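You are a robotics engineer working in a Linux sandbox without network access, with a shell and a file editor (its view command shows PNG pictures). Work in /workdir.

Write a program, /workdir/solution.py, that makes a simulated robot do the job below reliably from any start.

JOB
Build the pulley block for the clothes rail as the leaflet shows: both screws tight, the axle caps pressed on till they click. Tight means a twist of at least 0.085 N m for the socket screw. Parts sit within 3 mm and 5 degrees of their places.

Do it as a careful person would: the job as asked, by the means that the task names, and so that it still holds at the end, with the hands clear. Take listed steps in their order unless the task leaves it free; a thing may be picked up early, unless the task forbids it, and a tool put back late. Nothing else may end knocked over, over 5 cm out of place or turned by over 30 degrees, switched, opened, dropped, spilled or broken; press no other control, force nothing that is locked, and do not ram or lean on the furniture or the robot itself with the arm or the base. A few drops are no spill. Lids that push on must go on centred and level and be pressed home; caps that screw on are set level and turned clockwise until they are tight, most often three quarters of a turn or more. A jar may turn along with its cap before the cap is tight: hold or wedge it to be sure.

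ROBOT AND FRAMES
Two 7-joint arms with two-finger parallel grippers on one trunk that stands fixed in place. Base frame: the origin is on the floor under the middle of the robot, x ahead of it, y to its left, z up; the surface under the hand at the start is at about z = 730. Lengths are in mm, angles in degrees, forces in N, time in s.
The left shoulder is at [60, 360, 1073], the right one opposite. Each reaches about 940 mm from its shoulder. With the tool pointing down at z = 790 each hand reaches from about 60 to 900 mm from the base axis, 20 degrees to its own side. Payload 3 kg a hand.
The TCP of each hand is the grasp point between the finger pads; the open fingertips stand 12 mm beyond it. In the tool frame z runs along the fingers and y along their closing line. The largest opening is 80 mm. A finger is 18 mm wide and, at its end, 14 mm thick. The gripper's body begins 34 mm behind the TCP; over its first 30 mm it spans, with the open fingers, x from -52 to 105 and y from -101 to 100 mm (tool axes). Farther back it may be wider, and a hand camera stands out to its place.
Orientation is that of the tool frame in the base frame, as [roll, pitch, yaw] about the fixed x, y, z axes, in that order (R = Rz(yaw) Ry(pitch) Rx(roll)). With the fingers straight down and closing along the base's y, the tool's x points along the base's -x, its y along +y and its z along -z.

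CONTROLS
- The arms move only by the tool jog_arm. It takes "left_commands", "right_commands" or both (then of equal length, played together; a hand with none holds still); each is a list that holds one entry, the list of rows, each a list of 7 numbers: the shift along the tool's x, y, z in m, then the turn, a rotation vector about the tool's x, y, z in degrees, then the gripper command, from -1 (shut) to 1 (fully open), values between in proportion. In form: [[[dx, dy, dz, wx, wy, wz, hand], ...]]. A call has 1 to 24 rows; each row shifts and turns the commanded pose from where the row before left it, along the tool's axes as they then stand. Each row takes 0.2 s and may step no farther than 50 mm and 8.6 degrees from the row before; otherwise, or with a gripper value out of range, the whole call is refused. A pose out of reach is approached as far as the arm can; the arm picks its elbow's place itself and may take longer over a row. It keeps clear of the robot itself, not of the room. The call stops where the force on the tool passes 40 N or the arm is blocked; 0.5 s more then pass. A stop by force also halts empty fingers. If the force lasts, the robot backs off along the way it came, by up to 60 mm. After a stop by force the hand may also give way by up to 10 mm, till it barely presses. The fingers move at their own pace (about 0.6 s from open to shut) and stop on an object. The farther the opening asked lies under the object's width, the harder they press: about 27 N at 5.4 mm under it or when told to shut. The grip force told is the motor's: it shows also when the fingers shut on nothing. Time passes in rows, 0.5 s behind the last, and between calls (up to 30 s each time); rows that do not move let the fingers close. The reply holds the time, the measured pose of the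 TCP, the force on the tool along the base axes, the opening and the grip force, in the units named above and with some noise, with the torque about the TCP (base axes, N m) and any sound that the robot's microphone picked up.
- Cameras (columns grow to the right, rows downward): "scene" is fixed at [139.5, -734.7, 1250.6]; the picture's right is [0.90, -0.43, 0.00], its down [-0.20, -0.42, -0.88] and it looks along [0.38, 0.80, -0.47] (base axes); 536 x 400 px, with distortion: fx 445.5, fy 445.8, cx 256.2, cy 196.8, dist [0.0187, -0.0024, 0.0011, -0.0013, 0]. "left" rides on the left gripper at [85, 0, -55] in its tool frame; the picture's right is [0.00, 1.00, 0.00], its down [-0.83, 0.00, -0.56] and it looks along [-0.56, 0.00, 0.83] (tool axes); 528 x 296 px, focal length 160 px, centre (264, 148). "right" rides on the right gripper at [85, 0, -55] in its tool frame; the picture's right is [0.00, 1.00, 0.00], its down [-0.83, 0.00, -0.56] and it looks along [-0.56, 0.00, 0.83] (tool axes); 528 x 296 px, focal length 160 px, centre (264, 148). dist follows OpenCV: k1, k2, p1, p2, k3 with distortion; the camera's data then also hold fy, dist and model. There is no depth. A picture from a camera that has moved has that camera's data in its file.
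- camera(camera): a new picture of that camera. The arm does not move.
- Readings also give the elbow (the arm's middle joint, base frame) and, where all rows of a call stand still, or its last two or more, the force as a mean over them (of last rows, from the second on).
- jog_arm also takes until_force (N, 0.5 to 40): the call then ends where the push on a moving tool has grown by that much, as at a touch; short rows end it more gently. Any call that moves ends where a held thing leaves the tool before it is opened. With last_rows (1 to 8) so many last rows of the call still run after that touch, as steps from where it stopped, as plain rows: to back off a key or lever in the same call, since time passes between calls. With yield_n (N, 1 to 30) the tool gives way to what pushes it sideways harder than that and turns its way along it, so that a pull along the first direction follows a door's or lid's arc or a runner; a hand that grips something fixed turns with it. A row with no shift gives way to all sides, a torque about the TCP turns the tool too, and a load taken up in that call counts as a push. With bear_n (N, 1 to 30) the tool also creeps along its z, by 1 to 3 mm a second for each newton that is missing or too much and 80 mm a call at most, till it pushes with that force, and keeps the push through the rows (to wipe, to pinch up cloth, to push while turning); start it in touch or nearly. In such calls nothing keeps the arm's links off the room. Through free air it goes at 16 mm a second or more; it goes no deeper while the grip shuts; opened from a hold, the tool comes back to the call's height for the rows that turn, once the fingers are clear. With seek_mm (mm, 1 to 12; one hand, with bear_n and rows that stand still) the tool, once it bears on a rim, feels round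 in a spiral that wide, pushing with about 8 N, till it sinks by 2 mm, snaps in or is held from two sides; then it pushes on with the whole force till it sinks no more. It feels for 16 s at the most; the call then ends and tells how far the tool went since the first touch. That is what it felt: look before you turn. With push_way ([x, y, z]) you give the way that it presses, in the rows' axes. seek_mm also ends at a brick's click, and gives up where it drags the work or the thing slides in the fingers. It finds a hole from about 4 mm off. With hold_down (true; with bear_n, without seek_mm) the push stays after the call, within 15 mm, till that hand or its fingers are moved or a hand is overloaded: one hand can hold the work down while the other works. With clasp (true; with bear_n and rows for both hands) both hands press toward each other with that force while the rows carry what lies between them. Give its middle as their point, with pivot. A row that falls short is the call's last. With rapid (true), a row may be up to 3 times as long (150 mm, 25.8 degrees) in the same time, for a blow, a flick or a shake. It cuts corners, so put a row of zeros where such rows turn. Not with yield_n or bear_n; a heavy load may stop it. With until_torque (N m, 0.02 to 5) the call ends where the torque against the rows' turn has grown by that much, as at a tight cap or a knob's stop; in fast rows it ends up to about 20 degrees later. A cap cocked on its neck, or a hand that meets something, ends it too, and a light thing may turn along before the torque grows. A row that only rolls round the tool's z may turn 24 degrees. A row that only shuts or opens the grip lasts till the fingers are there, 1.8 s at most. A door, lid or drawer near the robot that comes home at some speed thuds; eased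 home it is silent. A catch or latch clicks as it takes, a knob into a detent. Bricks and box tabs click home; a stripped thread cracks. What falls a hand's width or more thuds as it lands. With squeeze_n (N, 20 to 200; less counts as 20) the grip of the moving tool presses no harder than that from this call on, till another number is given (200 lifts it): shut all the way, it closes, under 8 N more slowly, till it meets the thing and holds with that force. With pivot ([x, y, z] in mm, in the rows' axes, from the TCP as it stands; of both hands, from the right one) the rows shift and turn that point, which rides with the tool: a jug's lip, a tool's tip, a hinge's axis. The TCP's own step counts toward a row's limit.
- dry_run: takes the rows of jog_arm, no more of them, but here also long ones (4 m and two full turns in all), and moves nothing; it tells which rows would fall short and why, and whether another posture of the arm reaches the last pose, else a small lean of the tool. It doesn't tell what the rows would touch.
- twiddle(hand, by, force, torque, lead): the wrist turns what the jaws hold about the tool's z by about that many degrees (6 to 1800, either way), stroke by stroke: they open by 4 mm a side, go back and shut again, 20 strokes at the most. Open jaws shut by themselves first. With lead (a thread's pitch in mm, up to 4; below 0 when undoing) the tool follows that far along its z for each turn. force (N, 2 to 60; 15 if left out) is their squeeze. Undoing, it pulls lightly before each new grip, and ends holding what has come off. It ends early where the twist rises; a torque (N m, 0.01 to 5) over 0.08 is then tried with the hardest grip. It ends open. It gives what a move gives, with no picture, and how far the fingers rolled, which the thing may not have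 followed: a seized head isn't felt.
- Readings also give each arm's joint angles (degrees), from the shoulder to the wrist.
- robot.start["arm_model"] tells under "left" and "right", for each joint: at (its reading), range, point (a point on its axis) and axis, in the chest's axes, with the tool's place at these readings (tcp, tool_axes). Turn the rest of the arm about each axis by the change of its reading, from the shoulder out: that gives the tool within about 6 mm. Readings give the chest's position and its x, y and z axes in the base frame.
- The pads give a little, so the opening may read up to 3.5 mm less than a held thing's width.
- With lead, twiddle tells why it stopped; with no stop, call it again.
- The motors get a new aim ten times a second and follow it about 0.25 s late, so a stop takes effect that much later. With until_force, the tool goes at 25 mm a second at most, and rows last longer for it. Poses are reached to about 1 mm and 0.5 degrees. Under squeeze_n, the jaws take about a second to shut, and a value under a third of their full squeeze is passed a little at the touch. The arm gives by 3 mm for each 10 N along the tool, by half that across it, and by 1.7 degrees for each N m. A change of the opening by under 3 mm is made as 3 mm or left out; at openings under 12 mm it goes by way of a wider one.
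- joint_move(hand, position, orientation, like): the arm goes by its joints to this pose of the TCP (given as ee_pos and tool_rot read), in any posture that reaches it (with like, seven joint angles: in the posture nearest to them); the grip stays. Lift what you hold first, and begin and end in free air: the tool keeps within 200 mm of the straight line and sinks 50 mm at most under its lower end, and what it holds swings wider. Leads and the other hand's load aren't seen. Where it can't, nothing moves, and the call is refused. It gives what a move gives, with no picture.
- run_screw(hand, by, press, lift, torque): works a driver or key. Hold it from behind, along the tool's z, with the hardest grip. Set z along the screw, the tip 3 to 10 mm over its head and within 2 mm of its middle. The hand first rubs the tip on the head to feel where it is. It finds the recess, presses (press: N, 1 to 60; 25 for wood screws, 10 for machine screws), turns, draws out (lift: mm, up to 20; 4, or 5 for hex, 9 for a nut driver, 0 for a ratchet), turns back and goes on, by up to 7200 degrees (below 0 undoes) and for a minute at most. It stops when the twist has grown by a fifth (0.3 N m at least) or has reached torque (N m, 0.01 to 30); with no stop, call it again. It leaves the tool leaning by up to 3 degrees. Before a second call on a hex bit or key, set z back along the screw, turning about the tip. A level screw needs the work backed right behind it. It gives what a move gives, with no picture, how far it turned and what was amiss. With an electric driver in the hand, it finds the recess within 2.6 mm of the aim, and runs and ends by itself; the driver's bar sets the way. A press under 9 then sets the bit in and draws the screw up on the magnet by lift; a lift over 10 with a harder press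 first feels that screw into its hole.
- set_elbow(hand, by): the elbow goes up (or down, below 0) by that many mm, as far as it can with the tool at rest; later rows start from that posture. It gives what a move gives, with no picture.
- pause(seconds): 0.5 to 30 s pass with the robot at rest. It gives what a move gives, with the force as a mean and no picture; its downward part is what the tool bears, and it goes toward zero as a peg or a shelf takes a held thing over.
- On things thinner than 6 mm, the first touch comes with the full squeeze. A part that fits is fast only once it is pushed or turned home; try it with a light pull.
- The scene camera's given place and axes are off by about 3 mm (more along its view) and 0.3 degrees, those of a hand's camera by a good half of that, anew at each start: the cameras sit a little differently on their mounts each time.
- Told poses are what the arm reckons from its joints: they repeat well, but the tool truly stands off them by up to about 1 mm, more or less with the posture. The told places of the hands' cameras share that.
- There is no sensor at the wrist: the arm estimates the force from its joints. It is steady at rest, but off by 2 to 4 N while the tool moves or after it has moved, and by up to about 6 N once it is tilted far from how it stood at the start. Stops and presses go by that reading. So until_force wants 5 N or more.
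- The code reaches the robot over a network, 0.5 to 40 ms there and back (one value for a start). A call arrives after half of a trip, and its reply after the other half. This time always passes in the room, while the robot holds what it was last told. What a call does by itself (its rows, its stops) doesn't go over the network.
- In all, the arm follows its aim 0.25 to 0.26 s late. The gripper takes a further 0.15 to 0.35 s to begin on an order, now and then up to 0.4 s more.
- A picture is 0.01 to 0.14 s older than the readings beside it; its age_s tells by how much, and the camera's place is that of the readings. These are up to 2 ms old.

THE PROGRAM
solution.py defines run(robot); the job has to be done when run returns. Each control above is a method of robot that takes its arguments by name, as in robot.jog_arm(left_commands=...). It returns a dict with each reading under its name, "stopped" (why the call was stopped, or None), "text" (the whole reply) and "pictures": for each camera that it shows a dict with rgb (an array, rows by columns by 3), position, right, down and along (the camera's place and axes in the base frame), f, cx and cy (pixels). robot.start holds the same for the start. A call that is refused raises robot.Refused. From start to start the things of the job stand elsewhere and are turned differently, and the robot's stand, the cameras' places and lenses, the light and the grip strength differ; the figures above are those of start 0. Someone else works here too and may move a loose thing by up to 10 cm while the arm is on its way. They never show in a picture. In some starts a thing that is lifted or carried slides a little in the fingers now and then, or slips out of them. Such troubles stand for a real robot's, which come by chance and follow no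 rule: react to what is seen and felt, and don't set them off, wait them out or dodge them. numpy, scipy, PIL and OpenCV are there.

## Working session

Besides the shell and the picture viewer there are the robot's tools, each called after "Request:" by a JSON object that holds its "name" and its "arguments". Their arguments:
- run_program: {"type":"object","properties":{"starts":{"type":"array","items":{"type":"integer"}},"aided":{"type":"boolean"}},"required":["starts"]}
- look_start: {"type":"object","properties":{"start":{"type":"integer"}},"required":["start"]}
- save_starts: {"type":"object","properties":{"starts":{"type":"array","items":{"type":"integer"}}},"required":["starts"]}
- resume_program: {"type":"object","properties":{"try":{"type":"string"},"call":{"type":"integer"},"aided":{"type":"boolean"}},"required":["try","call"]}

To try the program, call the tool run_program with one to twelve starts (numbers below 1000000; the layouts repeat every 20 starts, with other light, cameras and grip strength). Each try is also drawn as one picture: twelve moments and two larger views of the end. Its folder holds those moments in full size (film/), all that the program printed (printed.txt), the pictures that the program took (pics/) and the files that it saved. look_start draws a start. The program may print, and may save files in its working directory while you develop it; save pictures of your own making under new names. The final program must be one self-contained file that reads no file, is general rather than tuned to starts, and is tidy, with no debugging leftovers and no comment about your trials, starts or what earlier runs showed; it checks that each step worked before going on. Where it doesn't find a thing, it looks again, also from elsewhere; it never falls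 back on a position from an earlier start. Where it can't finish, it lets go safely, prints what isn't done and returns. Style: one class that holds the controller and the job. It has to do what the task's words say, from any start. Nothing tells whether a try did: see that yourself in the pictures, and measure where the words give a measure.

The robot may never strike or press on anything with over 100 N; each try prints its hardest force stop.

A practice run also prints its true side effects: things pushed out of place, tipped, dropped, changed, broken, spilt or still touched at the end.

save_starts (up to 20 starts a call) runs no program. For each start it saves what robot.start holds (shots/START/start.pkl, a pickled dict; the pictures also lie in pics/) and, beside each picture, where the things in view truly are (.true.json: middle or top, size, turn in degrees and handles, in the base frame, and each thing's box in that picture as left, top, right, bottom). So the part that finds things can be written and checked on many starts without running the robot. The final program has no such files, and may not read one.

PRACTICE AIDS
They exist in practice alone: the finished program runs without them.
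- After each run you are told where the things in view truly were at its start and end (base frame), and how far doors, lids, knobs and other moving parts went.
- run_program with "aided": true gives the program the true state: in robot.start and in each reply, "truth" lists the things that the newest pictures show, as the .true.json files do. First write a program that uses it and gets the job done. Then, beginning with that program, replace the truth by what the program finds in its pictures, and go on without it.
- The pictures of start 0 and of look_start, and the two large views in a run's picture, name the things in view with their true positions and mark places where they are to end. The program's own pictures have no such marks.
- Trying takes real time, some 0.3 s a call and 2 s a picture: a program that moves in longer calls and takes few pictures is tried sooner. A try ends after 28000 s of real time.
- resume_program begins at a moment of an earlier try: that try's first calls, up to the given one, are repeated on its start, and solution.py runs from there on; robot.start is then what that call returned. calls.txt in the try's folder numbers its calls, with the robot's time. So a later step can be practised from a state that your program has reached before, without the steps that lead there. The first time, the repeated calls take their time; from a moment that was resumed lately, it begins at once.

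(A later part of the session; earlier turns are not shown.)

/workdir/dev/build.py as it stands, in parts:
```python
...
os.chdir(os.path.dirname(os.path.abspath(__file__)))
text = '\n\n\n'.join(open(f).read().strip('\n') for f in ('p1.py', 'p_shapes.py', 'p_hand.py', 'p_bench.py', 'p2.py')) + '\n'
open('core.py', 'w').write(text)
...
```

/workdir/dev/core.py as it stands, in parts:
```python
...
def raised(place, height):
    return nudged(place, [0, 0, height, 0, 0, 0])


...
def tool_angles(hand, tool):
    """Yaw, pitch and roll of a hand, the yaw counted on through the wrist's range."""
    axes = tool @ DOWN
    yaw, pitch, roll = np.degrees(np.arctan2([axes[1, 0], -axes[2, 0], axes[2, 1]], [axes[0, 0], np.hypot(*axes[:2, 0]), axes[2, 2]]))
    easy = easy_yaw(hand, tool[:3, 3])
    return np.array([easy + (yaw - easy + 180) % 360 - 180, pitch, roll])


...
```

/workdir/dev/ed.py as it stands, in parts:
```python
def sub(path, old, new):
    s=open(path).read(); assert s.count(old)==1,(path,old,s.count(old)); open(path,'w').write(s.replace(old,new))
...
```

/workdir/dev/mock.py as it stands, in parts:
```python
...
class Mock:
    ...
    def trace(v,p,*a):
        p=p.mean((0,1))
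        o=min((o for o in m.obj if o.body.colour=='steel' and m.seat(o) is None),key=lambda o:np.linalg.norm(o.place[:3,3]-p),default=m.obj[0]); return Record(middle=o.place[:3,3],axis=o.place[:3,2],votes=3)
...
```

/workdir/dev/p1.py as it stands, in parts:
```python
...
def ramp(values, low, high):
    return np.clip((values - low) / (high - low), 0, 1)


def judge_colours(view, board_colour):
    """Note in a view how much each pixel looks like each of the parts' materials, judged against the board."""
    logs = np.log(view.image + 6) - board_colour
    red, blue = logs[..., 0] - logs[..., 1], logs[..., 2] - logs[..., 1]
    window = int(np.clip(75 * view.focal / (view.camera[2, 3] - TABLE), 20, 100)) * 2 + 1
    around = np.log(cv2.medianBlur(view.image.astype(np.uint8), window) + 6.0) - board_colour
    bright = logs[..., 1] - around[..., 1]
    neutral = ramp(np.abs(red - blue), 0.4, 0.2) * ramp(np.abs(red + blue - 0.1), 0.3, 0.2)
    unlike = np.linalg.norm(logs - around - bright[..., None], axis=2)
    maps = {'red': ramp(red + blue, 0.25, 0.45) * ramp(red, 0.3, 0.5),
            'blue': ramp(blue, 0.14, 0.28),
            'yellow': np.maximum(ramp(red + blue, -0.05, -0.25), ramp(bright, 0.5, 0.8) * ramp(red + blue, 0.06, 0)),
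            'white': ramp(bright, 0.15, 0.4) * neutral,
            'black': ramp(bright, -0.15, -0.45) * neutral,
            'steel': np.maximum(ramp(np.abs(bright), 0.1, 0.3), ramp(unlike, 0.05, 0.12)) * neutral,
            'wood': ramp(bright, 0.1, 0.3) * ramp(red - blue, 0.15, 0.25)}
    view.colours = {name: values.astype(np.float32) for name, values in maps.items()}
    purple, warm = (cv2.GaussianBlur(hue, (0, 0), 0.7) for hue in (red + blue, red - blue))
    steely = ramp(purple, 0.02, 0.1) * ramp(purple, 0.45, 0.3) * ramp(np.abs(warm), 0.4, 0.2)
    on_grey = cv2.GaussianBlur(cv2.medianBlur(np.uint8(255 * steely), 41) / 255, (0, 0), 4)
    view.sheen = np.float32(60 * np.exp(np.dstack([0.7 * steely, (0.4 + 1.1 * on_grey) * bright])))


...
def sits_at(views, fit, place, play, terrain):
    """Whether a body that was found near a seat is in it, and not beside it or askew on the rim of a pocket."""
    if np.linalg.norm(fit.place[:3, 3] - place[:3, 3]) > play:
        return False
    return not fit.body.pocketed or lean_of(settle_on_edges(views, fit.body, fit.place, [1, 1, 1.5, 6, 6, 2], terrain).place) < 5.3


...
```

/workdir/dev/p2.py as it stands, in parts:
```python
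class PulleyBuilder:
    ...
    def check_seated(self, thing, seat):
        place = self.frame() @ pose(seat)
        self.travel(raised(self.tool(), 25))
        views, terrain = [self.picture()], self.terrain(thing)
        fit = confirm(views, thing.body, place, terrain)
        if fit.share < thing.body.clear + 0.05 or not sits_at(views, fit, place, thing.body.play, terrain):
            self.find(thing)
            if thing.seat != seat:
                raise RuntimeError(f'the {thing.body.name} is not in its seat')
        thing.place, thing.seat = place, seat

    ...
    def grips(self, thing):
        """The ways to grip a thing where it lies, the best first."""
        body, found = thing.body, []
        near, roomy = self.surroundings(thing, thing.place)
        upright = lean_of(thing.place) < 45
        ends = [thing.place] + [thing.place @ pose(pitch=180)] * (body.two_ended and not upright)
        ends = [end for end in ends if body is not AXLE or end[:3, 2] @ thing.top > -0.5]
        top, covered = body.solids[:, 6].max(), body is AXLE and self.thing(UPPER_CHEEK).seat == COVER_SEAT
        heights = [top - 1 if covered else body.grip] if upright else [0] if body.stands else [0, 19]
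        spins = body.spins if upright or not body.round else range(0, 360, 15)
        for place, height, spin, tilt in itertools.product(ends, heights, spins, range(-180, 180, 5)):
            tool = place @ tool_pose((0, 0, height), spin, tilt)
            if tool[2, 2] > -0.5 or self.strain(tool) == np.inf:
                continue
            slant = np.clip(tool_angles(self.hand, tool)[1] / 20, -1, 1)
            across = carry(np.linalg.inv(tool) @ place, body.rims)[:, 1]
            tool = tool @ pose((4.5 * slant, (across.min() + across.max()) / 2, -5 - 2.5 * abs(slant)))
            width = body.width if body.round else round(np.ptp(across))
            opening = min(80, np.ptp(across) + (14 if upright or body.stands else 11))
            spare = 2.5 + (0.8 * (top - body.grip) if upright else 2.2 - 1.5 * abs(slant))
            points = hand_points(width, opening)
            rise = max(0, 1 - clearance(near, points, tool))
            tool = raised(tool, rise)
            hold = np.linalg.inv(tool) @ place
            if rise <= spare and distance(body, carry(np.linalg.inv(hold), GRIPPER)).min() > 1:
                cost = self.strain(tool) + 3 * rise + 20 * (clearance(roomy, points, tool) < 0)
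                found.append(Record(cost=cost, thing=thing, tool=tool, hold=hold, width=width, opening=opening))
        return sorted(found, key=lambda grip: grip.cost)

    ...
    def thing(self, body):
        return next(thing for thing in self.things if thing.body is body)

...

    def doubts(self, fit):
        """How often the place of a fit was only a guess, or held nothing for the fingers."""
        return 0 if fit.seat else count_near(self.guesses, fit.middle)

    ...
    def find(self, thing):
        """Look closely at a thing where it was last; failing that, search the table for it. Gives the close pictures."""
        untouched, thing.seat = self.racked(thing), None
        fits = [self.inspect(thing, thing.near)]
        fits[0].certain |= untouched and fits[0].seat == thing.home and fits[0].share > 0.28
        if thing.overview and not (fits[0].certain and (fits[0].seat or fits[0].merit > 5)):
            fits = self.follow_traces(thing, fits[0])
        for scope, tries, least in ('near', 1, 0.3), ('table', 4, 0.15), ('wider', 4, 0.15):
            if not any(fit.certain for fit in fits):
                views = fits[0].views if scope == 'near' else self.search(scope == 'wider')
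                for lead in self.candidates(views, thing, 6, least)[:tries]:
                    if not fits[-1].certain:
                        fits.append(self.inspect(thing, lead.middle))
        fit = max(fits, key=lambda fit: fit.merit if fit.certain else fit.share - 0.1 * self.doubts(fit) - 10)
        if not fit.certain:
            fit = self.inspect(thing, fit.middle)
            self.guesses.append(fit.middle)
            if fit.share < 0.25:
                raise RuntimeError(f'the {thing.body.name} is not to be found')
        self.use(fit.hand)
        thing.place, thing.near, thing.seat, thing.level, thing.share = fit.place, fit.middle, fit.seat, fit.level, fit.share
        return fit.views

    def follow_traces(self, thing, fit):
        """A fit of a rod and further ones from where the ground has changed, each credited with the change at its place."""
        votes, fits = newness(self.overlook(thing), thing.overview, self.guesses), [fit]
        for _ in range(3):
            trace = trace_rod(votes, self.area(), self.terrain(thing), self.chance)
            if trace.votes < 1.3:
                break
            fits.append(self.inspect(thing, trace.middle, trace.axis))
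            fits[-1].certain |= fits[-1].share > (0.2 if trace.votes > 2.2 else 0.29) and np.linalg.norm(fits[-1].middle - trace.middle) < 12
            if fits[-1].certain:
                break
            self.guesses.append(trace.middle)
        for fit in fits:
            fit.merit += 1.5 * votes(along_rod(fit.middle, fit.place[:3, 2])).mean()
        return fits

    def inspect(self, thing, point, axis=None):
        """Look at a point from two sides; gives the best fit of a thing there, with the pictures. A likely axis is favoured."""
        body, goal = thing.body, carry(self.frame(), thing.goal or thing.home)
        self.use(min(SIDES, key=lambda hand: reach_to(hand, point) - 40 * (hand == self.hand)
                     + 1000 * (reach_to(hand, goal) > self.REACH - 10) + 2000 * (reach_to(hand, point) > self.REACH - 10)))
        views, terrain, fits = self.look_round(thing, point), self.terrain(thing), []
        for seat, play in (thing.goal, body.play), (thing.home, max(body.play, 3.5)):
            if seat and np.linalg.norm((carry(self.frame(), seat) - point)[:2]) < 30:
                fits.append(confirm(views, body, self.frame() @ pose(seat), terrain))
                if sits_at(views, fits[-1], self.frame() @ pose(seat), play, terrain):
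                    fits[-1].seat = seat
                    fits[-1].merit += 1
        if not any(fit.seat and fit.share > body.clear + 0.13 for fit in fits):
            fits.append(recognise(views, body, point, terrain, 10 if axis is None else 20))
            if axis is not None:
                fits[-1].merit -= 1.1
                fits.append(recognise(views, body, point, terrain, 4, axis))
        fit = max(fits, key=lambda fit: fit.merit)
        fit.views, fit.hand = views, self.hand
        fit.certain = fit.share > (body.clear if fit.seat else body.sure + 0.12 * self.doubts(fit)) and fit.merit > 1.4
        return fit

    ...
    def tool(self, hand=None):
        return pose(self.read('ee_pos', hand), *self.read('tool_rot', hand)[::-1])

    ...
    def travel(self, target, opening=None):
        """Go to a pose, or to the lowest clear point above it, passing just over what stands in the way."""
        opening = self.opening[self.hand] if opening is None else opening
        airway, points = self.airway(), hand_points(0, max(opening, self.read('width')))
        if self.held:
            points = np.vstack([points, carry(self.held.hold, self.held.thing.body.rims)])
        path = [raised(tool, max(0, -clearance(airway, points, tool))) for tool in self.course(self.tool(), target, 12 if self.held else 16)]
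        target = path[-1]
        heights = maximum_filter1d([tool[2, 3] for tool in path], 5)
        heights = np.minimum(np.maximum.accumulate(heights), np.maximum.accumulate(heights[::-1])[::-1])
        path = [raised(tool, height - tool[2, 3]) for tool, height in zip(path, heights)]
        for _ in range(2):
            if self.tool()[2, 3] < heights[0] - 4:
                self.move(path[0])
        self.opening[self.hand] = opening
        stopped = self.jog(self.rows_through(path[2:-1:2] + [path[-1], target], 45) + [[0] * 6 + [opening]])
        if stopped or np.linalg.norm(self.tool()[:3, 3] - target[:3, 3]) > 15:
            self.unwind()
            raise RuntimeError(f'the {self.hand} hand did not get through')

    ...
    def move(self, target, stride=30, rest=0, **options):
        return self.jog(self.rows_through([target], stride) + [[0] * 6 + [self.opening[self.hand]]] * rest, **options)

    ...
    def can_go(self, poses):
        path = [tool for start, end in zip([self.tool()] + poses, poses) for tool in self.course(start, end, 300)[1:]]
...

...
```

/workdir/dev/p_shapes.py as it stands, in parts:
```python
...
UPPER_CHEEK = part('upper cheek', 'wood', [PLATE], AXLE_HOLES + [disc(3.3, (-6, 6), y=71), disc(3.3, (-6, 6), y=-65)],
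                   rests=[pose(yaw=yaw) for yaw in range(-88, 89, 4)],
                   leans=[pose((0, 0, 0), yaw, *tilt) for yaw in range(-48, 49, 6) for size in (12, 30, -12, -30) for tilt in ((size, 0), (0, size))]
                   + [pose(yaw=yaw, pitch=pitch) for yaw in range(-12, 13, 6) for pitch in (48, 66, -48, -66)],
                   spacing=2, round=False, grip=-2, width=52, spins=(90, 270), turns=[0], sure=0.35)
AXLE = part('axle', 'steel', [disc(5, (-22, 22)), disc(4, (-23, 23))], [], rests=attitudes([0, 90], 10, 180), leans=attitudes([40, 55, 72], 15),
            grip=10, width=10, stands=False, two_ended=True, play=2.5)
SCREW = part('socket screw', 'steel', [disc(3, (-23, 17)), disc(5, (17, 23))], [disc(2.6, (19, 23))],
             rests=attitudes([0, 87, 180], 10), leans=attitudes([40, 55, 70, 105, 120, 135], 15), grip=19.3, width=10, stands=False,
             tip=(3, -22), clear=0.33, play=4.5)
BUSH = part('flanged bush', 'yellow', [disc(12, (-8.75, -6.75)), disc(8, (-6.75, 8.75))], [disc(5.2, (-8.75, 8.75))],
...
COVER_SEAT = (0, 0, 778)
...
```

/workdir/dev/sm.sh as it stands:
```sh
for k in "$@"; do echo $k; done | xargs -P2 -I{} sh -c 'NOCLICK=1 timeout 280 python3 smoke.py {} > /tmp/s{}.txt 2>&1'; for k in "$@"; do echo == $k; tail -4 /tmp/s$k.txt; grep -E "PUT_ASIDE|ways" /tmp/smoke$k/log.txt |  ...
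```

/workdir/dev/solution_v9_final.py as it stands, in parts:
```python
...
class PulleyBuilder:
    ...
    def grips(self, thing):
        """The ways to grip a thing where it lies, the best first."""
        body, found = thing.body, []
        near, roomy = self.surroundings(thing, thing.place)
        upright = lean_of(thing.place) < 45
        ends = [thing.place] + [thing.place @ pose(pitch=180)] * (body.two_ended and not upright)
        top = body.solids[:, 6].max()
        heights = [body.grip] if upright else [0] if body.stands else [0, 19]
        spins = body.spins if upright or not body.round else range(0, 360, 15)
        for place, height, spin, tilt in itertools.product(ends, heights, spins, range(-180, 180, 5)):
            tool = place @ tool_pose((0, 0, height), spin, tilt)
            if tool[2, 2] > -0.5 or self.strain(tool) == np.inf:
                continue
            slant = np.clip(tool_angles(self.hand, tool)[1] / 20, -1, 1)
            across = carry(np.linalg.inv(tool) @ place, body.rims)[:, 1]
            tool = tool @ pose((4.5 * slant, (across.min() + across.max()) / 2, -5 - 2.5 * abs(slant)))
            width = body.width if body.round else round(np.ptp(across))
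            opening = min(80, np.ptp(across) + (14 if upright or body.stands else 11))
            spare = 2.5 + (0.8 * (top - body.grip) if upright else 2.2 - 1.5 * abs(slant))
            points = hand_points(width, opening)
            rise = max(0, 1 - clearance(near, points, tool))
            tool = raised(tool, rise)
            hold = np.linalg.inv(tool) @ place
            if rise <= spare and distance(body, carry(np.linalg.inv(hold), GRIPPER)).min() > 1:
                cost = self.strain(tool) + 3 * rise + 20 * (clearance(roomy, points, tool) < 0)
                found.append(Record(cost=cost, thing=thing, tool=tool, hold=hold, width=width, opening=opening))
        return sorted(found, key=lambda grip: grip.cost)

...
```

```bash
cd /workdir/dev; cp p1.py p1_v11.py; cp p2.py p2_v11.py; cat > /tmp/e.py <<'E'
from ed import *
sub('p1.py', "steely = ramp(purple, 0.02, 0.1)", "steely = ramp(purple, 0.035, 0.11)")
sub('p_shapes.py', "grip=10, width=10, stands=False, two_ended=True, play=2.5)", "grip=10, width=10, stands=False, two_ended=True, sure=0.38, play=2.5)")
sub('p_shapes.py', "tip=(3, -22), clear=0.33, play=4.5)", "tip=(3, -22), clear=0.33, sure=0.38, play=4.5)")
sub('p2.py', "fits[0].merit > 5))", "fits[0].merit > 3.2))")
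sub('p2.py', "(0.2 if trace.votes > 2.2 else 0.29)", "(0.25 if trace.votes > 2.2 else 0.33)")
sub('p2.py', "not sits_at(views, fit, place, thing.body.play, terrain):", "not sits_at(views, fit, place, self.play(thing), terrain):")
sub('p2.py', "for seat, play in (thing.goal, body.play), (thing.home, max(body.play, 3.5)):", "for seat, play in (thing.goal, self.play(thing)), (thing.home, max(body.play, 3.5)):")
sub('p2.py', """        top, covered = body.solids[:, 6].max(), body is AXLE and self.thing(UPPER_CHEEK).seat == COVER_SEAT
        heights = [top - 1 if covered else body.grip] if upright else [0] if body.stands else [0, 19]
""", """        top = body.solids[:, 6].max()
        heights = [top - 1 if self.covered(thing) else body.grip] if upright else [0] if body.stands else [0, 19]
""")
sub('p2.py', """    def doubts(self, fit):
""", """    def covered(self, thing):
        \"\"\"Whether a thing is an axle of which the upper cheek leaves only a stub to be seen and gripped.\"\"\"
        return thing.body is AXLE and self.thing(UPPER_CHEEK).seat == COVER_SEAT

    def play(self, thing):
        return thing.body.play + 2.5 * self.covered(thing)

    def doubts(self, fit):
""")
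sub('p2.py', """        path = [raised(tool, height - tool[2, 3]) for tool, height in zip(path, heights)]
        for _ in range(2):
            if self.tool()[2, 3] < heights[0] - 4:
                self.move(path[0])
""", """        routes = [[raised(tool, max(height, least) - tool[2, 3]) for tool, height in zip(path, heights)] for least in (0, 880, 960)]
        tilts = np.ptp([tool_angles(self.hand, tool)[1] for tool in path]) > 40
        path = next((route for route in routes if tilts and self.can_go(route[::len(route) // 16 + 1] + [route[-1], target])), routes[0])
        for _ in range(2):
            if self.tool()[2, 3] < path[0][2, 3] - 4:
                self.move(path[0])
""")
sub('p2.py', """        \"\"\"Go to a pose, or to the lowest clear point above it, passing just over what stands in the way.\"\"\"
""", """        \"\"\"Go to a pose, or to the lowest clear point above it, just over what is in the way; higher where a tilt would jam the wrist.\"\"\"
""")
E
PYTHONPATH=. python3 /tmp/e.py && python3 build.py x_drill3.py && sh sm.sh 5 0; cat devlog.py | head -70
```

```text
1621 lines
== 5
 252  532.0 DROP hex screwdriver 17 18
 254  536.8 SNAG RuntimeError('DRILL the hex screwdriver slipped')
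 514  981.8 END cpu 33

axlecap 18 axle 18 26 760 760 760 axlecap 18 axle 18 46 760 760 
== 0
 230  480.5 DROP hex screwdriver 0 18
 232  482.3 SNAG RuntimeError('DRILL the hex screwdriver slipped')
 534 1012.1 END cpu 37

axlecap 18 axle 18 0 18 60 800 800 800 axlecap 18 axle 18 64 760 800 
import pickle as _pickle, time as _time, traceback as _tb


def _install_logging():
    L = open('log.txt', 'w', buffering=1)
    S = Record(n=0, truth={}, b=None, pics=[], crops=[], depth=0, t0=_time.process_time())
    np.set_printoptions(suppress=True, precision=1, linewidth=200)
    def log(*a): print('%4d %6.1f' % (S.n, S.b.reading['clock']), *a, file=L)
    def things(r):
        T = r.get('truth')
        return [] if T is None else T['things'] if isinstance(T, dict) else T
    def truth_of(name, p):
        c = [t for t in S.truth.values() if t['name'] == name]
        if not c: return ''
        t = min(c, key=lambda t: np.linalg.norm(np.array(t['centre']) - p))
        return 'truth-est %s tilt %d yaw %d' % (np.array(t['centre']) - p, t['tilt'], t['yaw'])
    def centre(body, place): return carry(place, {'hanging eye': (0, 16.25, 0), 'hex screwdriver': (0, 0, -29), 'upper cheek': (0, 2, 0), 'lower cheek': (0, 2, 0)}.get(body.name, (0, 0, 0)))
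    class Spy:
        def __init__(s, r): s.r = r; s.start = r.start; s.Refused = r.Refused
        def __getattr__(s, name):
            def call(**kw):
                S.n += 1
                if S.b.reading['clock'] > LIMIT: raise TimeoutError('dev limit')
                r = getattr(s.r, name)(**kw); b = S.b; h = b.hand
                if things(r): S.truth = dict(enumerate(things(r)))
                extra = ' | '.join(l for l in r['text'].split('\n') if not l.startswith(('left_', 'right_', 'chest', 'clock', 'truth')) and 'joints allow' not in l)
                if name == 'jog_arm':
                    b.reading = r; held = ''
                    if b.held: held = 'HELD ' + truth_of(b.held.thing.body.name, centre(b.held.thing.body, b.tool() @ b.held.hold))
                    log('  jog', h[0], len(kw[h + '_commands'][0]), {k: v for k, v in kw.items() if 'comm' not in k} or '', np.array(r[h + '_ee_pos']), tool_angles(h, b.tool()),
                        'F', r[h + '_contact_force'], 'Mz', r[h + '_moment'][2], 'w', r[h + '_width'], held, extra[:110])
                elif name == 'camera':
                    S.pics.append(dict(n=S.n, hand=h, tool=b.tool(), width=b.read('width'), mount=b.mount[h], colour=b.board_colour.get(h), truth=things(r),
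                                       shot={k: v for k, v in r['pictures'][h].items() if k != 'rgb'}, frame=b.frames.get(h),
                                       held=b.held and (b.held.thing.body.name, b.held.hold), things=[(t.body.name, t.place) for t in b.things]))
                    log('  pic', len(S.pics) - 1, h)
                else: log('  ' + name, {k: v for k, v in r.items() if k not in ('text', 'truth', 'pictures')}, r['text'][:300])
                return r
            return call
    def crop(views, fit, title):
        for view in views[-3:]:
            e = drawn_edges(view, fit.body, np.linalg.inv(view.camera) @ fit.place)
            if not len(e.spots): continue
            c = (e.spots.max(0) + e.spots.min(0)) / 2; k = min(4, 150 / (np.ptp(e.spots, axis=0).max() + 12))
            M = np.float32([[-k, 0, 80 + k * c[0]], [0, -k, 80 + k * c[1]]])
            im = (255 * np.clip(cv2.warpAffine(view.image, M, (160, 160), flags=cv2.INTER_CUBIC) / 255, 0, 1) ** 0.65).astype(np.uint8)
            for u in (e.spots @ M[:, :2].T + M[:, 2])[::2]:
                if 0 <= u[0] < 159 and 0 <= u[1] < 159: im[int(u[1] + .5), int(u[0] + .5)] = (255, 0, 255)
            cv2.putText(im, '%d %s %.2f' % (S.n, title, fit.share), (1, 11), 0, .38, (0, 255, 255), 1)
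            S.crops.append(im)
    def wrap_fit(name):
        f = globals()[name]
        def g(views, body, *a, **k):
            t = _time.process_time(); fit = f(views, body, *a, **k); p = centre(body, fit.place)
            log('   ', name, len(views), body.name, p, 'moved', (fit.place - a[0])[:3, 3] if name == 'confirm' else '', 'lean %.0f share %.2f merit %.1f' % (lean_of(fit.place), fit.share, fit.merit),
                [(round(lean_of(g.place)), round(float(g.merit), 1)) for g in getattr(fit, 'rivals', [])[:3]] or '', truth_of(body.name, p), '%.1fs' % (_time.process_time() - t))
            if fit.share > .3 or name == 'confirm': crop(views if name != 'confirm' or len(views) < 3 else [], fit, name[:3])
            return fit
        globals()[name] = g
    wrap_fit('confirm'); wrap_fit('recognise')
    def wrap(name, after=None):
        f = getattr(PulleyBuilder, name)
        def g(b, *a, **k):
            log(name.upper(), b.hand, *[getattr(x, 'name', None) or getattr(getattr(x, 'body', None), 'name', None) or (x if isinstance(x, (tuple, str)) else '') for x in a])
            try: r = f(b, *a, **k)
            except Exception as e:
                if not getattr(e, 'seen', 0): log('SNAG', repr(e)); e.seen = 1
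                raise
            if after: after(b, r, *a)
            return r
```

```bash
cd /workdir; grep -c DRILL solution.py
```

```text
2
```

Request:
{"name": "run_program", "arguments": {"starts": [276,277,278,279,280,281,282,283,284,285,286,287], "aided": true}}

```text
start 276: the program ran to its end; ended at 1092 s after 551 calls; force stops 0; side effects: none; picture: runs/035_start276/film.png
truly, at the start (base frame, mm): upper cheek middle [573.0, -49.0, 758.0], turned -90.0 degrees; axle middle [395.0, 115.0, 769.0], turned -90.0 degrees; flanged bush middle [294.0, -57.0, 751.0], turned -65.0 degrees; large sheave middle [580.0, 257.0, 744.0], turned 126.0 degrees; axle middle [450.0, 115.0, 769.0], turned -90.0 degrees; flanged bush middle [331.0, 106.0, 751.0], turned -30.0 degrees; small sheave middle [565.0, 179.0, 749.0], turned -124.0 degrees; hanging eye middle [335.0, 181.0, 753.0], turned -5.0 degrees; spacer middle [435.0, 262.0, 740.0], turned -3.0 degrees; axle cap middle [372.0, -185.0, 748.0], turned -47.0 degrees; socket screw middle [445.0, -215.0, 769.0], turned -90.0 degrees; axle cap middle [393.0, -146.0, 748.0], turned -122.0 degrees; socket screw middle [495.0, -215.0, 769.0], turned -90.0 degrees; hex screwdriver middle [540.0, -305.0, 815.0], turned -90.0 degrees; pulley leaflet middle [776.0, -161.0, 863.0], turned -83.0 degrees; lower cheek middle [475.0, -49.0, 748.0], turned -90.0 degrees
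truly, at the end (base frame, mm): upper cheek middle [475.0, -48.0, 778.0], turned -91.0 degrees; axle middle [475.0, -75.0, 769.0], turned -88.0 degrees; flanged bush middle [476.0, -25.0, 763.0], turned -65.0 degrees; large sheave middle [476.0, -26.0, 763.0], turned -13.0 degrees; axle middle [476.0, -25.0, 769.0], turned -77.0 degrees; flanged bush middle [475.0, -76.0, 763.0], turned -28.0 degrees; small sheave middle [475.0, -76.0, 763.0], turned -125.0 degrees; spacer middle [474.0, -115.0, 761.0], turned -100.0 degrees; axle cap middle [476.0, -25.0, 791.0], turned -49.0 degrees; socket screw middle [474.0, -115.0, 767.0], turned 74.0 degrees; axle cap middle [475.0, -75.0, 791.0], turned -123.0 degrees; socket screw middle [476.0, 21.0, 767.0], turned 70.0 degrees; hex screwdriver middle [540.0, -305.0, 815.0], turned 180.0 degrees
drill hex screwdriver axle socket screw
Trying to fit the axle: DRILL the axle slipped
Trying to insert a screw: DRILL the socket screw slipped
Trying to tighten a screw: DRILL the hex screwdriver slipped
Trying to tighten a screw: the hex screwdriver slipped from the fingers
The pulley block is built.

start 277: the program ran to its end; ended at 958 s after 507 calls; force stops 0; side effects: none; picture: runs/035_start277/film.png
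truly, at the start (base frame, mm): upper cheek middle [573.0, -49.0, 758.0], turned -90.0 degrees; axle middle [395.0, 115.0, 769.0], turned -90.0 degrees; flanged bush middle [338.0, 37.0, 751.0], turned 24.0 degrees; large sheave middle [578.0, 256.0, 745.0], turned 159.0 degrees; axle middle [450.0, 115.0, 769.0], turned -90.0 degrees; flanged bush middle [473.0, 263.0, 739.0], turned -143.0 degrees; small sheave middle [580.0, -212.0, 749.0], turned 103.0 degrees; hanging eye middle [278.0, -13.0, 753.0], turned -91.0 degrees; spacer middle [425.0, -169.0, 753.0], turned 39.0 degrees; axle cap middle [333.0, -43.0, 748.0], turned -73.0 degrees; socket screw middle [445.0, -215.0, 769.0], turned -90.0 degrees; axle cap middle [336.0, -224.0, 748.0], turned -44.0 degrees; socket screw middle [495.0, -215.0, 769.0], turned -90.0 degrees; hex screwdriver middle [540.0, -305.0, 815.0], turned -90.0 degrees; pulley leaflet middle [772.0, -134.0, 863.0], turned -98.0 degrees; lower cheek middle [475.0, -49.0, 748.0], turned -90.0 degrees
truly, at the end (base frame, mm): upper cheek middle [475.0, -50.0, 778.0], turned -90.0 degrees; axle middle [475.0, -76.0, 769.0], turned -88.0 degrees; flanged bush middle [475.0, -26.0, 763.0], turned 23.0 degrees; large sheave middle [475.0, -27.0, 763.0], turned -59.0 degrees; axle middle [475.0, -26.0, 769.0], turned -86.0 degrees; flanged bush middle [475.0, -76.0, 763.0], turned -142.0 degrees; small sheave middle [475.0, -77.0, 763.0], turned 147.0 degrees; hanging eye middle [475.0, 35.0, 761.0], turned -90.0 degrees; spacer middle [475.0, -117.0, 761.0], turned 53.0 degrees; axle cap middle [475.0, -76.0, 791.0], turned -74.0 degrees; socket screw middle [475.0, -116.0, 767.0], turned 70.0 degrees; axle cap middle [475.0, -26.0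, 791.0], turned -44.0 degrees; socket screw middle [474.0, 20.0, 767.0], turned -147.0 degrees; hex screwdriver middle [540.0, -303.0, 815.0], turned -91.0 degrees
drill hex screwdriver socket screw axle
Trying to fit the axle: DRILL the axle slipped
Trying to insert a screw: DRILL the socket screw slipped
Trying to put the screwdriver back: DRILL the hex screwdriver slipped
The pulley block is built.

start 278: the program did not end by itself; ended at 661 s after 396 calls; force stops 0; side effects: pulley screw1 is still touched; picture: runs/035_start278/film.png
truly, at the start (base frame, mm): upper cheek middle [673.0, 51.0, 758.0], turned -90.0 degrees; axle middle [495.0, 215.0, 769.0], turned -90.0 degrees; flanged bush middle [529.0, 366.0, 739.0], turned 32.0 degrees; large sheave middle [714.0, 360.0, 744.0], turned -59.0 degrees; axle middle [550.0, 215.0, 769.0], turned -90.0 degrees; flanged bush middle [449.0, 365.0, 739.0], turned 1.0 degrees; small sheave middle [691.0, 260.0, 749.0], turned 72.0 degrees; hanging eye middle [419.0, 109.0, 753.0], turned 123.0 degrees; spacer middle [493.0, -276.0, 741.0], turned 0.0 degrees; axle cap middle [407.0, -19.0, 748.0], turned 29.0 degrees; socket screw middle [545.0, -115.0, 769.0], turned -90.0 degrees; axle cap middle [495.0, -148.0, 748.0], turned 61.0 degrees; socket screw middle [595.0, -115.0, 769.0], turned -90.0 degrees; hex screwdriver middle [640.0, -205.0, 815.0], turned -90.0 degrees; pulley leaflet middle [878.0, 53.0, 863.0], turned -96.0 degrees; lower cheek middle [575.0, 51.0, 748.0], turned -90.0 degrees
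truly, at the end (base frame, mm): upper cheek middle [575.0, 51.0, 778.0], turned -89.0 degrees; axle middle [575.0, 24.0, 769.0], turned -90.0 degrees; large sheave middle [575.0, 74.0, 763.0], turned -28.0 degrees; axle middle [575.0, 74.0, 769.0], turned -92.0 degrees; small sheave middle [576.0, 24.0, 763.0], turned 27.0 degrees; hanging eye middle [576.0, 136.0, 761.0], turned -91.0 degrees; spacer middle [575.0, -15.0, 761.0], turned 15.0 degrees; axle cap middle [407.0, -19.0, 748.0], turned 29.0 degrees; socket screw middle [545.0, -115.0, 769.0], turned -90.0 degrees; axle cap middle [495.0, -148.0, 748.0], turned 61.0 degrees; socket screw middle [592.0, -115.0, 807.0], turned 88.0 degrees; hex screwdriver middle [640.0, -205.0, 815.0], turned -90.0 degrees; lower cheek middle [575.0, 52.0, 748.0], turned -90.0 degrees; pulley board middle [545.0, 50.0, 760.0], turned -90.0 degrees; pulley leaflet middle [878.0, 53.0, 863.0], turned -96.0 degrees
drill hex screwdriver axle socket screw
Trying to fit the axle: DRILL the axle slipped
Trying to insert a screw: DRILL the socket screw slipped

start 279: the program ran to its end; ended at 1938 s after 865 calls; force stops 0; side effects: none; picture: runs/035_start279/film.png
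truly, at the start (base frame, mm): upper cheek middle [573.0, 51.0, 758.0], turned -90.0 degrees; axle middle [395.0, 215.0, 769.0], turned -90.0 degrees; flanged bush middle [481.0, 251.0, 751.0], turned 18.0 degrees; large sheave middle [561.0, 348.0, 747.0], turned 15.0 degrees; axle middle [450.0, 215.0, 769.0], turned -90.0 degrees; flanged bush middle [294.0, 84.0, 751.0], turned -95.0 degrees; small sheave middle [561.0, 193.0, 749.0], turned 144.0 degrees; hanging eye middle [321.0, 152.0, 753.0], turned 32.0 degrees; spacer middle [447.0, 176.0, 753.0], turned 166.0 degrees; axle cap middle [421.0, 67.0, 748.0], turned 49.0 degrees; socket screw middle [445.0, -115.0, 769.0], turned -90.0 degrees; axle cap middle [327.0, -188.0, 748.0], turned -112.0 degrees; socket screw middle [495.0, -115.0, 769.0], turned -90.0 degrees; hex screwdriver middle [540.0, -205.0, 815.0], turned -90.0 degrees; lower cheek middle [475.0, 51.0, 748.0], turned -90.0 degrees; pulley leaflet middle [763.0, 179.0, 863.0], turned -94.0 degrees
truly, at the end (base frame, mm): upper cheek middle [475.0, 52.0, 778.0], turned -90.0 degrees; axle middle [475.0, 25.0, 769.0], turned -89.0 degrees; large sheave middle [476.0, 75.0, 763.0], turned 2.0 degrees; axle middle [475.0, 75.0, 769.0], turned -56.0 degrees; small sheave middle [475.0, 25.0, 763.0], turned 139.0 degrees; hanging eye middle [476.0, 136.0, 761.0], turned -91.0 degrees; spacer middle [474.0, -15.0, 761.0], turned 146.0 degrees; axle cap middle [421.0, 67.0, 748.0], turned 49.0 degrees; socket screw middle [474.0, -15.0, 767.0], turned -38.0 degrees; axle cap middle [327.0, -188.0, 748.0], turned -112.0 degrees; socket screw middle [476.0, 121.0, 767.0], turned 87.0 degrees
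drill socket screw axle hex screwdriver
Trying to fit the axle: DRILL the axle slipped
Trying to fit the large sheave: the large sheave does not go into its seat
Trying to fit the small sheave: the small sheave slipped from the fingers
Trying to insert a screw: DRILL the socket screw slipped
Trying to tighten a screw: DRILL the hex screwdriver slipped
Trying to tighten a screw: the hand finds no room at the hex screwdriver
Trying to tighten a screw: the hand finds no room at the hex screwdriver
Trying to tighten a screw: the hand finds no room at the hex screwdriver
Trying to tighten a screw: the hand finds no room at the hex screwdriver
Trying to tighten a screw: the hex screwdriver is not to be found
Trying to tighten a screw: the hand finds no room at the hex screwdriver
Trying to tighten a screw: the hand finds no room at the hex screwdriver
Trying to tighten a screw: the hand finds no room at the hex screwdriver
Not done: tighten a screw; tighten a screw; put the screwdriver back; cap an axle; cap an axle

start 280: the program ran to its end; ended at 2004 s after 947 calls; force stops 0; side effects: none; picture: runs/035_start280/film.png
truly, at the start (base frame, mm): upper cheek middle [573.0, 1.0, 758.0], turned -90.0 degrees; axle middle [395.0, 165.0, 769.0], turned -90.0 degrees; flanged bush middle [277.0, 128.0, 751.0], turned 54.0 degrees; large sheave middle [606.0, 285.0, 749.0], turned -171.0 degrees; axle middle [450.0, 165.0, 769.0], turned -90.0 degrees; flanged bush middle [376.0, -12.0, 751.0], turned 100.0 degrees; small sheave middle [585.0, 192.0, 749.0], turned 137.0 degrees; hanging eye middle [471.0, 339.0, 741.0], turned -49.0 degrees; spacer middle [364.0, -314.0, 741.0], turned 142.0 degrees; axle cap middle [306.0, -115.0, 748.0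], turned -177.0 degrees; socket screw middle [445.0, -165.0, 769.0], turned -90.0 degrees; axle cap middle [483.0, -209.0, 748.0], turned 33.0 degrees; socket screw middle [495.0, -165.0, 769.0], turned -90.0 degrees; hex screwdriver middle [540.0, -255.0, 815.0], turned -90.0 degrees; pulley leaflet middle [768.0, -39.0, 863.0], turned -86.0 degrees; lower cheek middle [475.0, 1.0, 748.0], turned -90.0 degrees
truly, at the end (base frame, mm): upper cheek middle [475.0, 3.0, 778.0], turned -90.0 degrees; axle middle [475.0, -25.0, 769.0], turned -85.0 degrees; large sheave middle [475.0, 25.0, 763.0], turned 144.0 degrees; axle middle [475.0, 25.0, 769.0], turned 178.0 degrees; spacer middle [475.0, -65.0, 761.0], turned 142.0 degrees; axle cap middle [306.0, -115.0, 748.0], turned -177.0 degrees; socket screw middle [425.0, -163.0, 746.0], turned -151.0 degrees; axle cap middle [483.0, -209.0, 748.0], turned 33.0 degrees; socket screw middle [474.0, 71.0, 772.0], turned -90.0 degrees; hex screwdriver middle [540.0, -255.0, 815.0], turned -90.0 degrees
drill socket screw axle hex screwdriver
Trying to fit the axle: DRILL the axle slipped
Trying to fit the hanging eye: the hanging eye is not in its seat
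Trying to fit the hanging eye: the hanging eye does not go into its seat
Trying to insert a screw: DRILL the socket screw slipped
Trying to insert a screw: the hand finds no room at the socket screw
Trying to insert a screw: the right hand did not get through
Trying to insert a screw: the fingers closed to 0 mm on the socket screw
Trying to insert a screw: the socket screw is not to be found
Trying to insert a screw: the left hand did not get through
Trying to insert a screw: the left hand did not get through
Trying to insert a screw: the hand finds no room at the socket screw
tions)
                   ~~~~~~~~~~~~~~~~~~^^^^^^^^^^^^^^^^^^^^^^^^^^^^^^^^^^^^^^^^^^^^^^^^^^^^
  File "solution.py", line 1505, in call
    if S.b.reading['clock'] > LIMIT: raise TimeoutError('dev limit')
                                     ^^^^^^^^^^^^^^^^^^^^^^^^^^^^^^^
TimeoutError: dev limit

start 281: the simulator could not run this start; take another

start 282: the program ran to its end; ended at 2004 s after 1262 calls; force stops 0; side effects: none; picture: runs/035_start282/film.png
truly, at the start (base frame, mm): upper cheek middle [573.0, -49.0, 758.0], turned -90.0 degrees; axle middle [395.0, 115.0, 769.0], turned -90.0 degrees; flanged bush middle [274.0, 46.0, 751.0], turned -74.0 degrees; large sheave middle [568.0, 109.0, 749.0], turned 171.0 degrees; axle middle [450.0, 115.0, 769.0], turned -90.0 degrees; flanged bush middle [417.0, 182.0, 751.0], turned 142.0 degrees; small sheave middle [610.0, 182.0, 749.0], turned 125.0 degrees; hanging eye middle [297.0, -100.0, 753.0], turned 65.0 degrees; spacer middle [307.0, -291.0, 753.0], turned 124.0 degrees; axle cap middle [379.0, -403.0, 736.0], turned 23.0 degrees; socket screw middle [445.0, -215.0, 769.0], turned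 -90.0 degrees; axle cap middle [444.0, -391.0, 736.0], turned -114.0 degrees; socket screw middle [495.0, -215.0, 769.0], turned -90.0 degrees; hex screwdriver middle [540.0, -305.0, 815.0], turned -90.0 degrees; pulley leaflet middle [780.0, -155.0, 863.0], turned -86.0 degrees; lower cheek middle [475.0, -49.0, 748.0], turned -90.0 degrees
truly, at the end (base frame, mm): upper cheek middle [474.0, -49.0, 779.0], turned -91.0 degrees; axle middle [474.0, -76.0, 769.0], turned -102.0 degrees; large sheave middle [474.0, -27.0, 763.0], turned 158.0 degrees; axle middle [474.0, -27.0, 769.0], turned -103.0 degrees; small sheave middle [473.0, -76.0, 763.0], turned 66.0 degrees; spacer middle [477.0, -115.0, 762.0], turned 148.0 degrees; axle cap middle [379.0, -403.0, 736.0], turned 23.0 degrees; socket screw middle [420.0, -219.0, 759.0], turned 129.0 degrees; axle cap middle [444.0, -391.0, 736.0], turned -114.0 degrees; socket screw middle [474.0, 19.0, 772.0], turned -148.0 degrees; hex screwdriver middle [540.0, -305.0, 815.0], turned -90.0 degrees; pulley board middle [445.0, -50.0, 760.0], turned -90.0 degrees; lower cheek middle [474.0, -50.0, 748.0], turned -90.0 degrees; pulley leaflet middle [780.0, -155.0, 863.0], turned -86.0 degrees
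drill axle hex screwdriver socket screw
Trying to fit the axle: DRILL the axle slipped
Trying to insert a screw: DRILL the socket screw slipped
Trying to insert a screw: the socket screw is not in its seat
Trying to insert a screw: the socket screw does not go into its seat
Trying to insert a screw: the socket screw does not go into its seat
Trying to insert a screw: the socket screw does not go into its seat
Trying to insert a screw: the socket screw does not go into its seat
Trying to insert a screw: the socket screw is no longer where it was
Trying to insert a screw: the socket screw does not go into its seat
Trying to insert a screw: the socket screw does not go into its seat
t.camera(camera=self.hand)['pictures'][self.hand]
           ~~~~~~~~~~~~~~~~~^^^^^^^^^^^^^^^^^^
  File "solution.py", line 1505, in call
    if S.b.reading['clock'] > LIMIT: raise TimeoutError('dev limit')
                                     ^^^^^^^^^^^^^^^^^^^^^^^^^^^^^^^
TimeoutError: dev limit

start 283: the program ran to its end; ended at 1514 s after 794 calls; force stops 0; side effects: none; picture: runs/035_start283/film.png
truly, at the start (base frame, mm): upper cheek middle [573.0, 51.0, 758.0], turned -90.0 degrees; axle middle [395.0, 215.0, 769.0], turned -90.0 degrees; flanged bush middle [452.0, 392.0, 739.0], turned -77.0 degrees; large sheave middle [512.0, 306.0, 749.0], turned -34.0 degrees; axle middle [450.0, 215.0, 769.0], turned -90.0 degrees; flanged bush middle [296.0, 228.0, 751.0], turned 62.0 degrees; small sheave middle [593.0, 310.0, 749.0], turned -176.0 degrees; hanging eye middle [318.0, -23.0, 753.0], turned -77.0 degrees; spacer middle [352.0, -117.0, 753.0], turned 75.0 degrees; axle cap middle [491.0, -159.0, 748.0], turned -12.0 degrees; socket screw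 middle [445.0, -115.0, 769.0], turned -90.0 degrees; axle cap middle [308.0, -237.0, 748.0], turned -119.0 degrees; socket screw middle [495.0, -115.0, 769.0], turned -90.0 degrees; hex screwdriver middle [540.0, -205.0, 815.0], turned -90.0 degrees; pulley leaflet middle [783.0, 45.0, 863.0], turned -84.0 degrees; lower cheek middle [475.0, 51.0, 748.0], turned -90.0 degrees
truly, at the end (base frame, mm): upper cheek middle [475.0, 52.0, 778.0], turned -91.0 degrees; axle middle [475.0, 25.0, 769.0], turned -91.0 degrees; large sheave middle [475.0, 76.0, 763.0], turned -33.0 degrees; axle middle [475.0, 75.0, 769.0], turned -57.0 degrees; small sheave middle [474.0, 25.0, 763.0], turned 139.0 degrees; hanging eye middle [476.0, 137.0, 761.0], turned -91.0 degrees; spacer middle [474.0, -15.0, 761.0], turned 73.0 degrees; axle cap middle [475.0, 75.0, 791.0], turned -13.0 degrees; socket screw middle [474.0, -15.0, 767.0], turned 84.0 degrees; axle cap middle [474.0, 25.0, 791.0], turned -109.0 degrees; socket screw middle [476.0, 121.0, 767.0], turned -133.0 degrees; hex screwdriver middle [540.0, -205.0, 815.0], turned -87.0 degrees
drill axle hex screwdriver socket screw
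Trying to fit the axle: DRILL the axle slipped
Trying to insert a screw: DRILL the socket screw slipped
Trying to insert a screw: the socket screw slipped from the fingers
Trying to insert a screw: the socket screw does not go into its seat
Trying to tighten a screw: DRILL the hex screwdriver slipped
The pulley block is built.

start 284: the program ran to its end; ended at 1357 s after 693 calls; force stops 0; side effects: none; picture: runs/035_start284/film.png
truly, at the start (base frame, mm): upper cheek middle [673.0, -99.0, 758.0], turned -90.0 degrees; axle middle [495.0, 65.0, 769.0], turned -90.0 degrees; flanged bush middle [424.0, 128.0, 751.0], turned 23.0 degrees; large sheave middle [598.0, 224.0, 737.0], turned -99.0 degrees; axle middle [550.0, 65.0, 769.0], turned -90.0 degrees; flanged bush middle [372.0, -65.0, 751.0], turned 38.0 degrees; small sheave middle [660.0, 33.0, 749.0], turned -130.0 degrees; hanging eye middle [452.0, -93.0, 753.0], turned 34.0 degrees; spacer middle [539.0, 213.0, 740.0], turned 0.0 degrees; axle cap middle [426.0, -318.0, 748.0], turned -143.0 degrees; socket screw middle [545.0, -265.0, 769.0], turned -90.0 degrees; axle cap middle [431.0, -236.0, 748.0], turned 12.0 degrees; socket screw middle [595.0, -265.0, 769.0], turned -90.0 degrees; hex screwdriver middle [640.0, -355.0, 815.0], turned -90.0 degrees; lower cheek middle [575.0, -99.0, 748.0], turned -90.0 degrees; pulley board middle [545.0, -100.0, 760.0], turned -90.0 degrees
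truly, at the end (base frame, mm): upper cheek middle [575.0, -98.0, 778.0], turned -91.0 degrees; axle middle [575.0, -125.0, 769.0], turned -89.0 degrees; flanged bush middle [575.0, -125.0, 763.0], turned 21.0 degrees; large sheave middle [575.0, -75.0, 763.0], turned -102.0 degrees; axle middle [575.0, -75.0, 769.0], turned -104.0 degrees; flanged bush middle [575.0, -75.0, 763.0], turned 36.0 degrees; small sheave middle [575.0, -125.0, 763.0], turned -130.0 degrees; hanging eye middle [576.0, -14.0, 761.0], turned -91.0 degrees; spacer middle [574.0, -166.0, 761.0], turned -75.0 degrees; axle cap middle [575.0, -75.0, 791.0], turned -143.0 degrees; socket screw middle [574.0, -166.0, 767.0], turned 85.0 degrees; axle cap middle [575.0, -125.0, 791.0], turned 10.0 degrees; socket screw middle [576.0, -30.0, 767.0], turned 120.0 degrees; hex screwdriver middle [640.0, -355.0, 815.0], turned -113.0 degrees
drill hex screwdriver axle socket screw
Trying to fit the axle: DRILL the axle slipped
Trying to fit the spacer: the spacer slipped from the fingers
Trying to fit the spacer: the spacer does not go into its seat
Trying to insert a screw: DRILL the socket screw slipped
Trying to tighten a screw: DRILL the hex screwdriver slipped
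Trying to tighten a screw: the hex screwdriver slipped from the fingers
The pulley block is built.

start 285: the program ran to its end; ended at 1112 s after 548 calls; force stops 0; side effects: none; picture: runs/035_start285/film.png
truly, at the start (base frame, mm): upper cheek middle [723.0, 51.0, 758.0], turned -90.0 degrees; axle middle [545.0, 215.0, 769.0], turned -90.0 degrees; flanged bush middle [441.0, 158.0, 751.0], turned -95.0 degrees; large sheave middle [697.0, 346.0, 747.0], turned 101.0 degrees; axle middle [600.0, 215.0, 769.0], turned -90.0 degrees; flanged bush middle [501.0, 369.0, 739.0], turned 2.0 degrees; small sheave middle [738.0, 181.0, 749.0], turned -108.0 degrees; hanging eye middle [607.0, -208.0, 753.0], turned 155.0 degrees; spacer middle [453.0, 286.0, 753.0], turned 47.0 degrees; axle cap middle [489.0, -233.0, 748.0], turned -86.0 degrees; socket screw middle [595.0, -115.0, 769.0], turned -90.0 degrees; axle cap middle [433.0, -18.0, 748.0], turned 48.0 degrees; socket screw middle [645.0, -115.0, 769.0], turned -90.0 degrees; hex screwdriver middle [690.0, -205.0, 815.0], turned -90.0 degrees; pulley board middle [595.0, 50.0, 760.0], turned -90.0 degrees; lower cheek middle [625.0, 51.0, 748.0], turned -90.0 degrees
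truly, at the end (base frame, mm): upper cheek middle [625.0, 50.0, 778.0], turned -91.0 degrees; large sheave middle [626.0, 73.0, 763.0], turned -151.0 degrees; small sheave middle [625.0, 24.0, 763.0], turned -61.0 degrees; hanging eye middle [626.0, 135.0, 761.0], turned -91.0 degrees; spacer middle [624.0, -16.0, 761.0], turned 45.0 degrees; axle cap middle [625.0, 74.0, 792.0], turned -87.0 degrees; socket screw middle [624.0, -16.0, 767.0], turned 88.0 degrees; axle cap middle [625.0, 24.0, 791.0], turned 49.0 degrees; socket screw middle [626.0, 120.0, 767.0], turned -54.0 degrees
drill socket screw hex screwdriver axle
Trying to fit the axle: DRILL the axle slipped
Trying to insert a screw: DRILL the socket screw slipped
Trying to tighten a screw: DRILL the hex screwdriver slipped
The pulley block is built.

start 286: the program ran to its end; ended at 1817 s after 939 calls; force stops 0; side effects: none; picture: runs/035_start286/film.png
truly, at the start (base frame, mm): upper cheek middle [623.0, 1.0, 758.0], turned -90.0 degrees; axle middle [445.0, 165.0, 769.0], turned -90.0 degrees; flanged bush middle [451.0, 84.0, 751.0], turned -167.0 degrees; large sheave middle [576.0, 271.0, 749.0], turned 47.0 degrees; axle middle [500.0, 165.0, 769.0], turned -90.0 degrees; flanged bush middle [462.0, 263.0, 751.0], turned -100.0 degrees; small sheave middle [666.0, 297.0, 747.0], turned 106.0 degrees; hanging eye middle [372.0, 62.0, 753.0], turned 139.0 degrees; spacer middle [332.0, -218.0, 753.0], turned 157.0 degrees; axle cap middle [400.0, -217.0, 748.0], turned 50.0 degrees; socket screw middle [495.0, -165.0, 769.0], turned -90.0 degrees; axle cap middle [352.0, -65.0, 748.0], turned -16.0 degrees; socket screw middle [545.0, -165.0, 769.0],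 turned -90.0 degrees; hex screwdriver middle [590.0, -255.0, 815.0], turned -90.0 degrees; lower cheek middle [525.0, 1.0, 748.0], turned -90.0 degrees; pulley board middle [495.0, 0.0, 760.0], turned -90.0 degrees
truly, at the end (base frame, mm): upper cheek middle [525.0, 1.0, 778.0], turned -91.0 degrees; large sheave middle [526.0, 23.0, 763.0], turned 32.0 degrees; small sheave middle [525.0, -27.0, 763.0], turned -78.0 degrees; hanging eye middle [526.0, 85.0, 761.0], turned -91.0 degrees; axle cap middle [525.0, 24.0, 791.0], turned 49.0 degrees; axle cap middle [525.0, -26.0, 791.0], turned -16.0 degrees; socket screw middle [526.0, 70.0, 767.0], turned 141.0 degrees; hex screwdriver middle [590.0, -255.0, 815.0], turned -84.0 degrees
drill axle hex screwdriver socket screw
Trying to fit the axle: DRILL the axle slipped
Trying to insert a screw: DRILL the socket screw slipped
Trying to insert a screw: the hand finds no room at the socket screw
Trying to tighten a screw: DRILL the hex screwdriver slipped
Trying to tighten a screw: the hex screwdriver does not come to stand upright
Trying to tighten a screw: the hex screwdriver does not come to stand upright
The pulley block is built.

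start 287: the program ran to its end; ended at 1295 s after 681 calls; force stops 0; side effects: none; picture: runs/035_start287/film.png
truly, at the start (base frame, mm): upper cheek middle [623.0, -49.0, 758.0], turned -90.0 degrees; axle middle [445.0, 115.0, 769.0], turned -90.0 degrees; flanged bush middle [358.0, 173.0, 751.0], turned 95.0 degrees; large sheave middle [587.0, 283.0, 737.0], turned 51.0 degrees; axle middle [500.0, 115.0, 769.0], turned -90.0 degrees; flanged bush middle [349.0, 93.0, 751.0], turned 91.0 degrees; small sheave middle [552.0, 115.0, 749.0], turned 18.0 degrees; hanging eye middle [387.0, 273.0, 741.0], turned 53.0 degrees; spacer middle [537.0, -282.0, 753.0], turned -38.0 degrees; axle cap middle [458.0, -120.0, 748.0], turned -139.0 degrees; socket screw middle [495.0, -215.0, 769.0], turned -90.0 degrees; axle cap middle [410.0, -155.0, 748.0], turned 44.0 degrees; socket screw middle [545.0, -215.0, 769.0], turned -90.0 degrees; hex screwdriver middle [590.0, -305.0, 815.0], turned -90.0 degrees; pulley leaflet middle [828.0, -157.0, 863.0], turned -95.0 degrees; lower cheek middle [525.0, -49.0, 748.0], turned -90.0 degrees
truly, at the end (base frame, mm): upper cheek middle [525.0, -49.0, 778.0], turned -91.0 degrees; large sheave middle [525.0, -26.0, 763.0], turned 35.0 degrees; small sheave middle [524.0, -76.0, 763.0], turned -30.0 degrees; hanging eye middle [527.0, 35.0, 761.0], turned -91.0 degrees; spacer middle [524.0, -116.0, 761.0], turned 23.0 degrees; axle cap middle [525.0, -26.0, 791.0], turned -124.0 degrees; socket screw middle [524.0, -116.0, 767.0], turned 66.0 degrees; axle cap middle [524.0, -76.0, 791.0], turned 43.0 degrees; socket screw middle [526.0, 20.0, 767.0], turned -29.0 degrees; hex screwdriver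 middle [590.0, -305.0, 815.0], turned -39.0 degrees
drill socket screw axle hex screwdriver
Trying to fit the axle: the axle slipped from the fingers
Trying to fit the axle: DRILL the axle slipped
Trying to fit the spacer: the fingers closed to 0 mm on the spacer
Trying to insert a screw: DRILL the socket screw slipped
Trying to insert a screw: the socket screw slipped from the fingers
Trying to tighten a screw: DRILL the hex screwdriver slipped
The pulley block is built.
```

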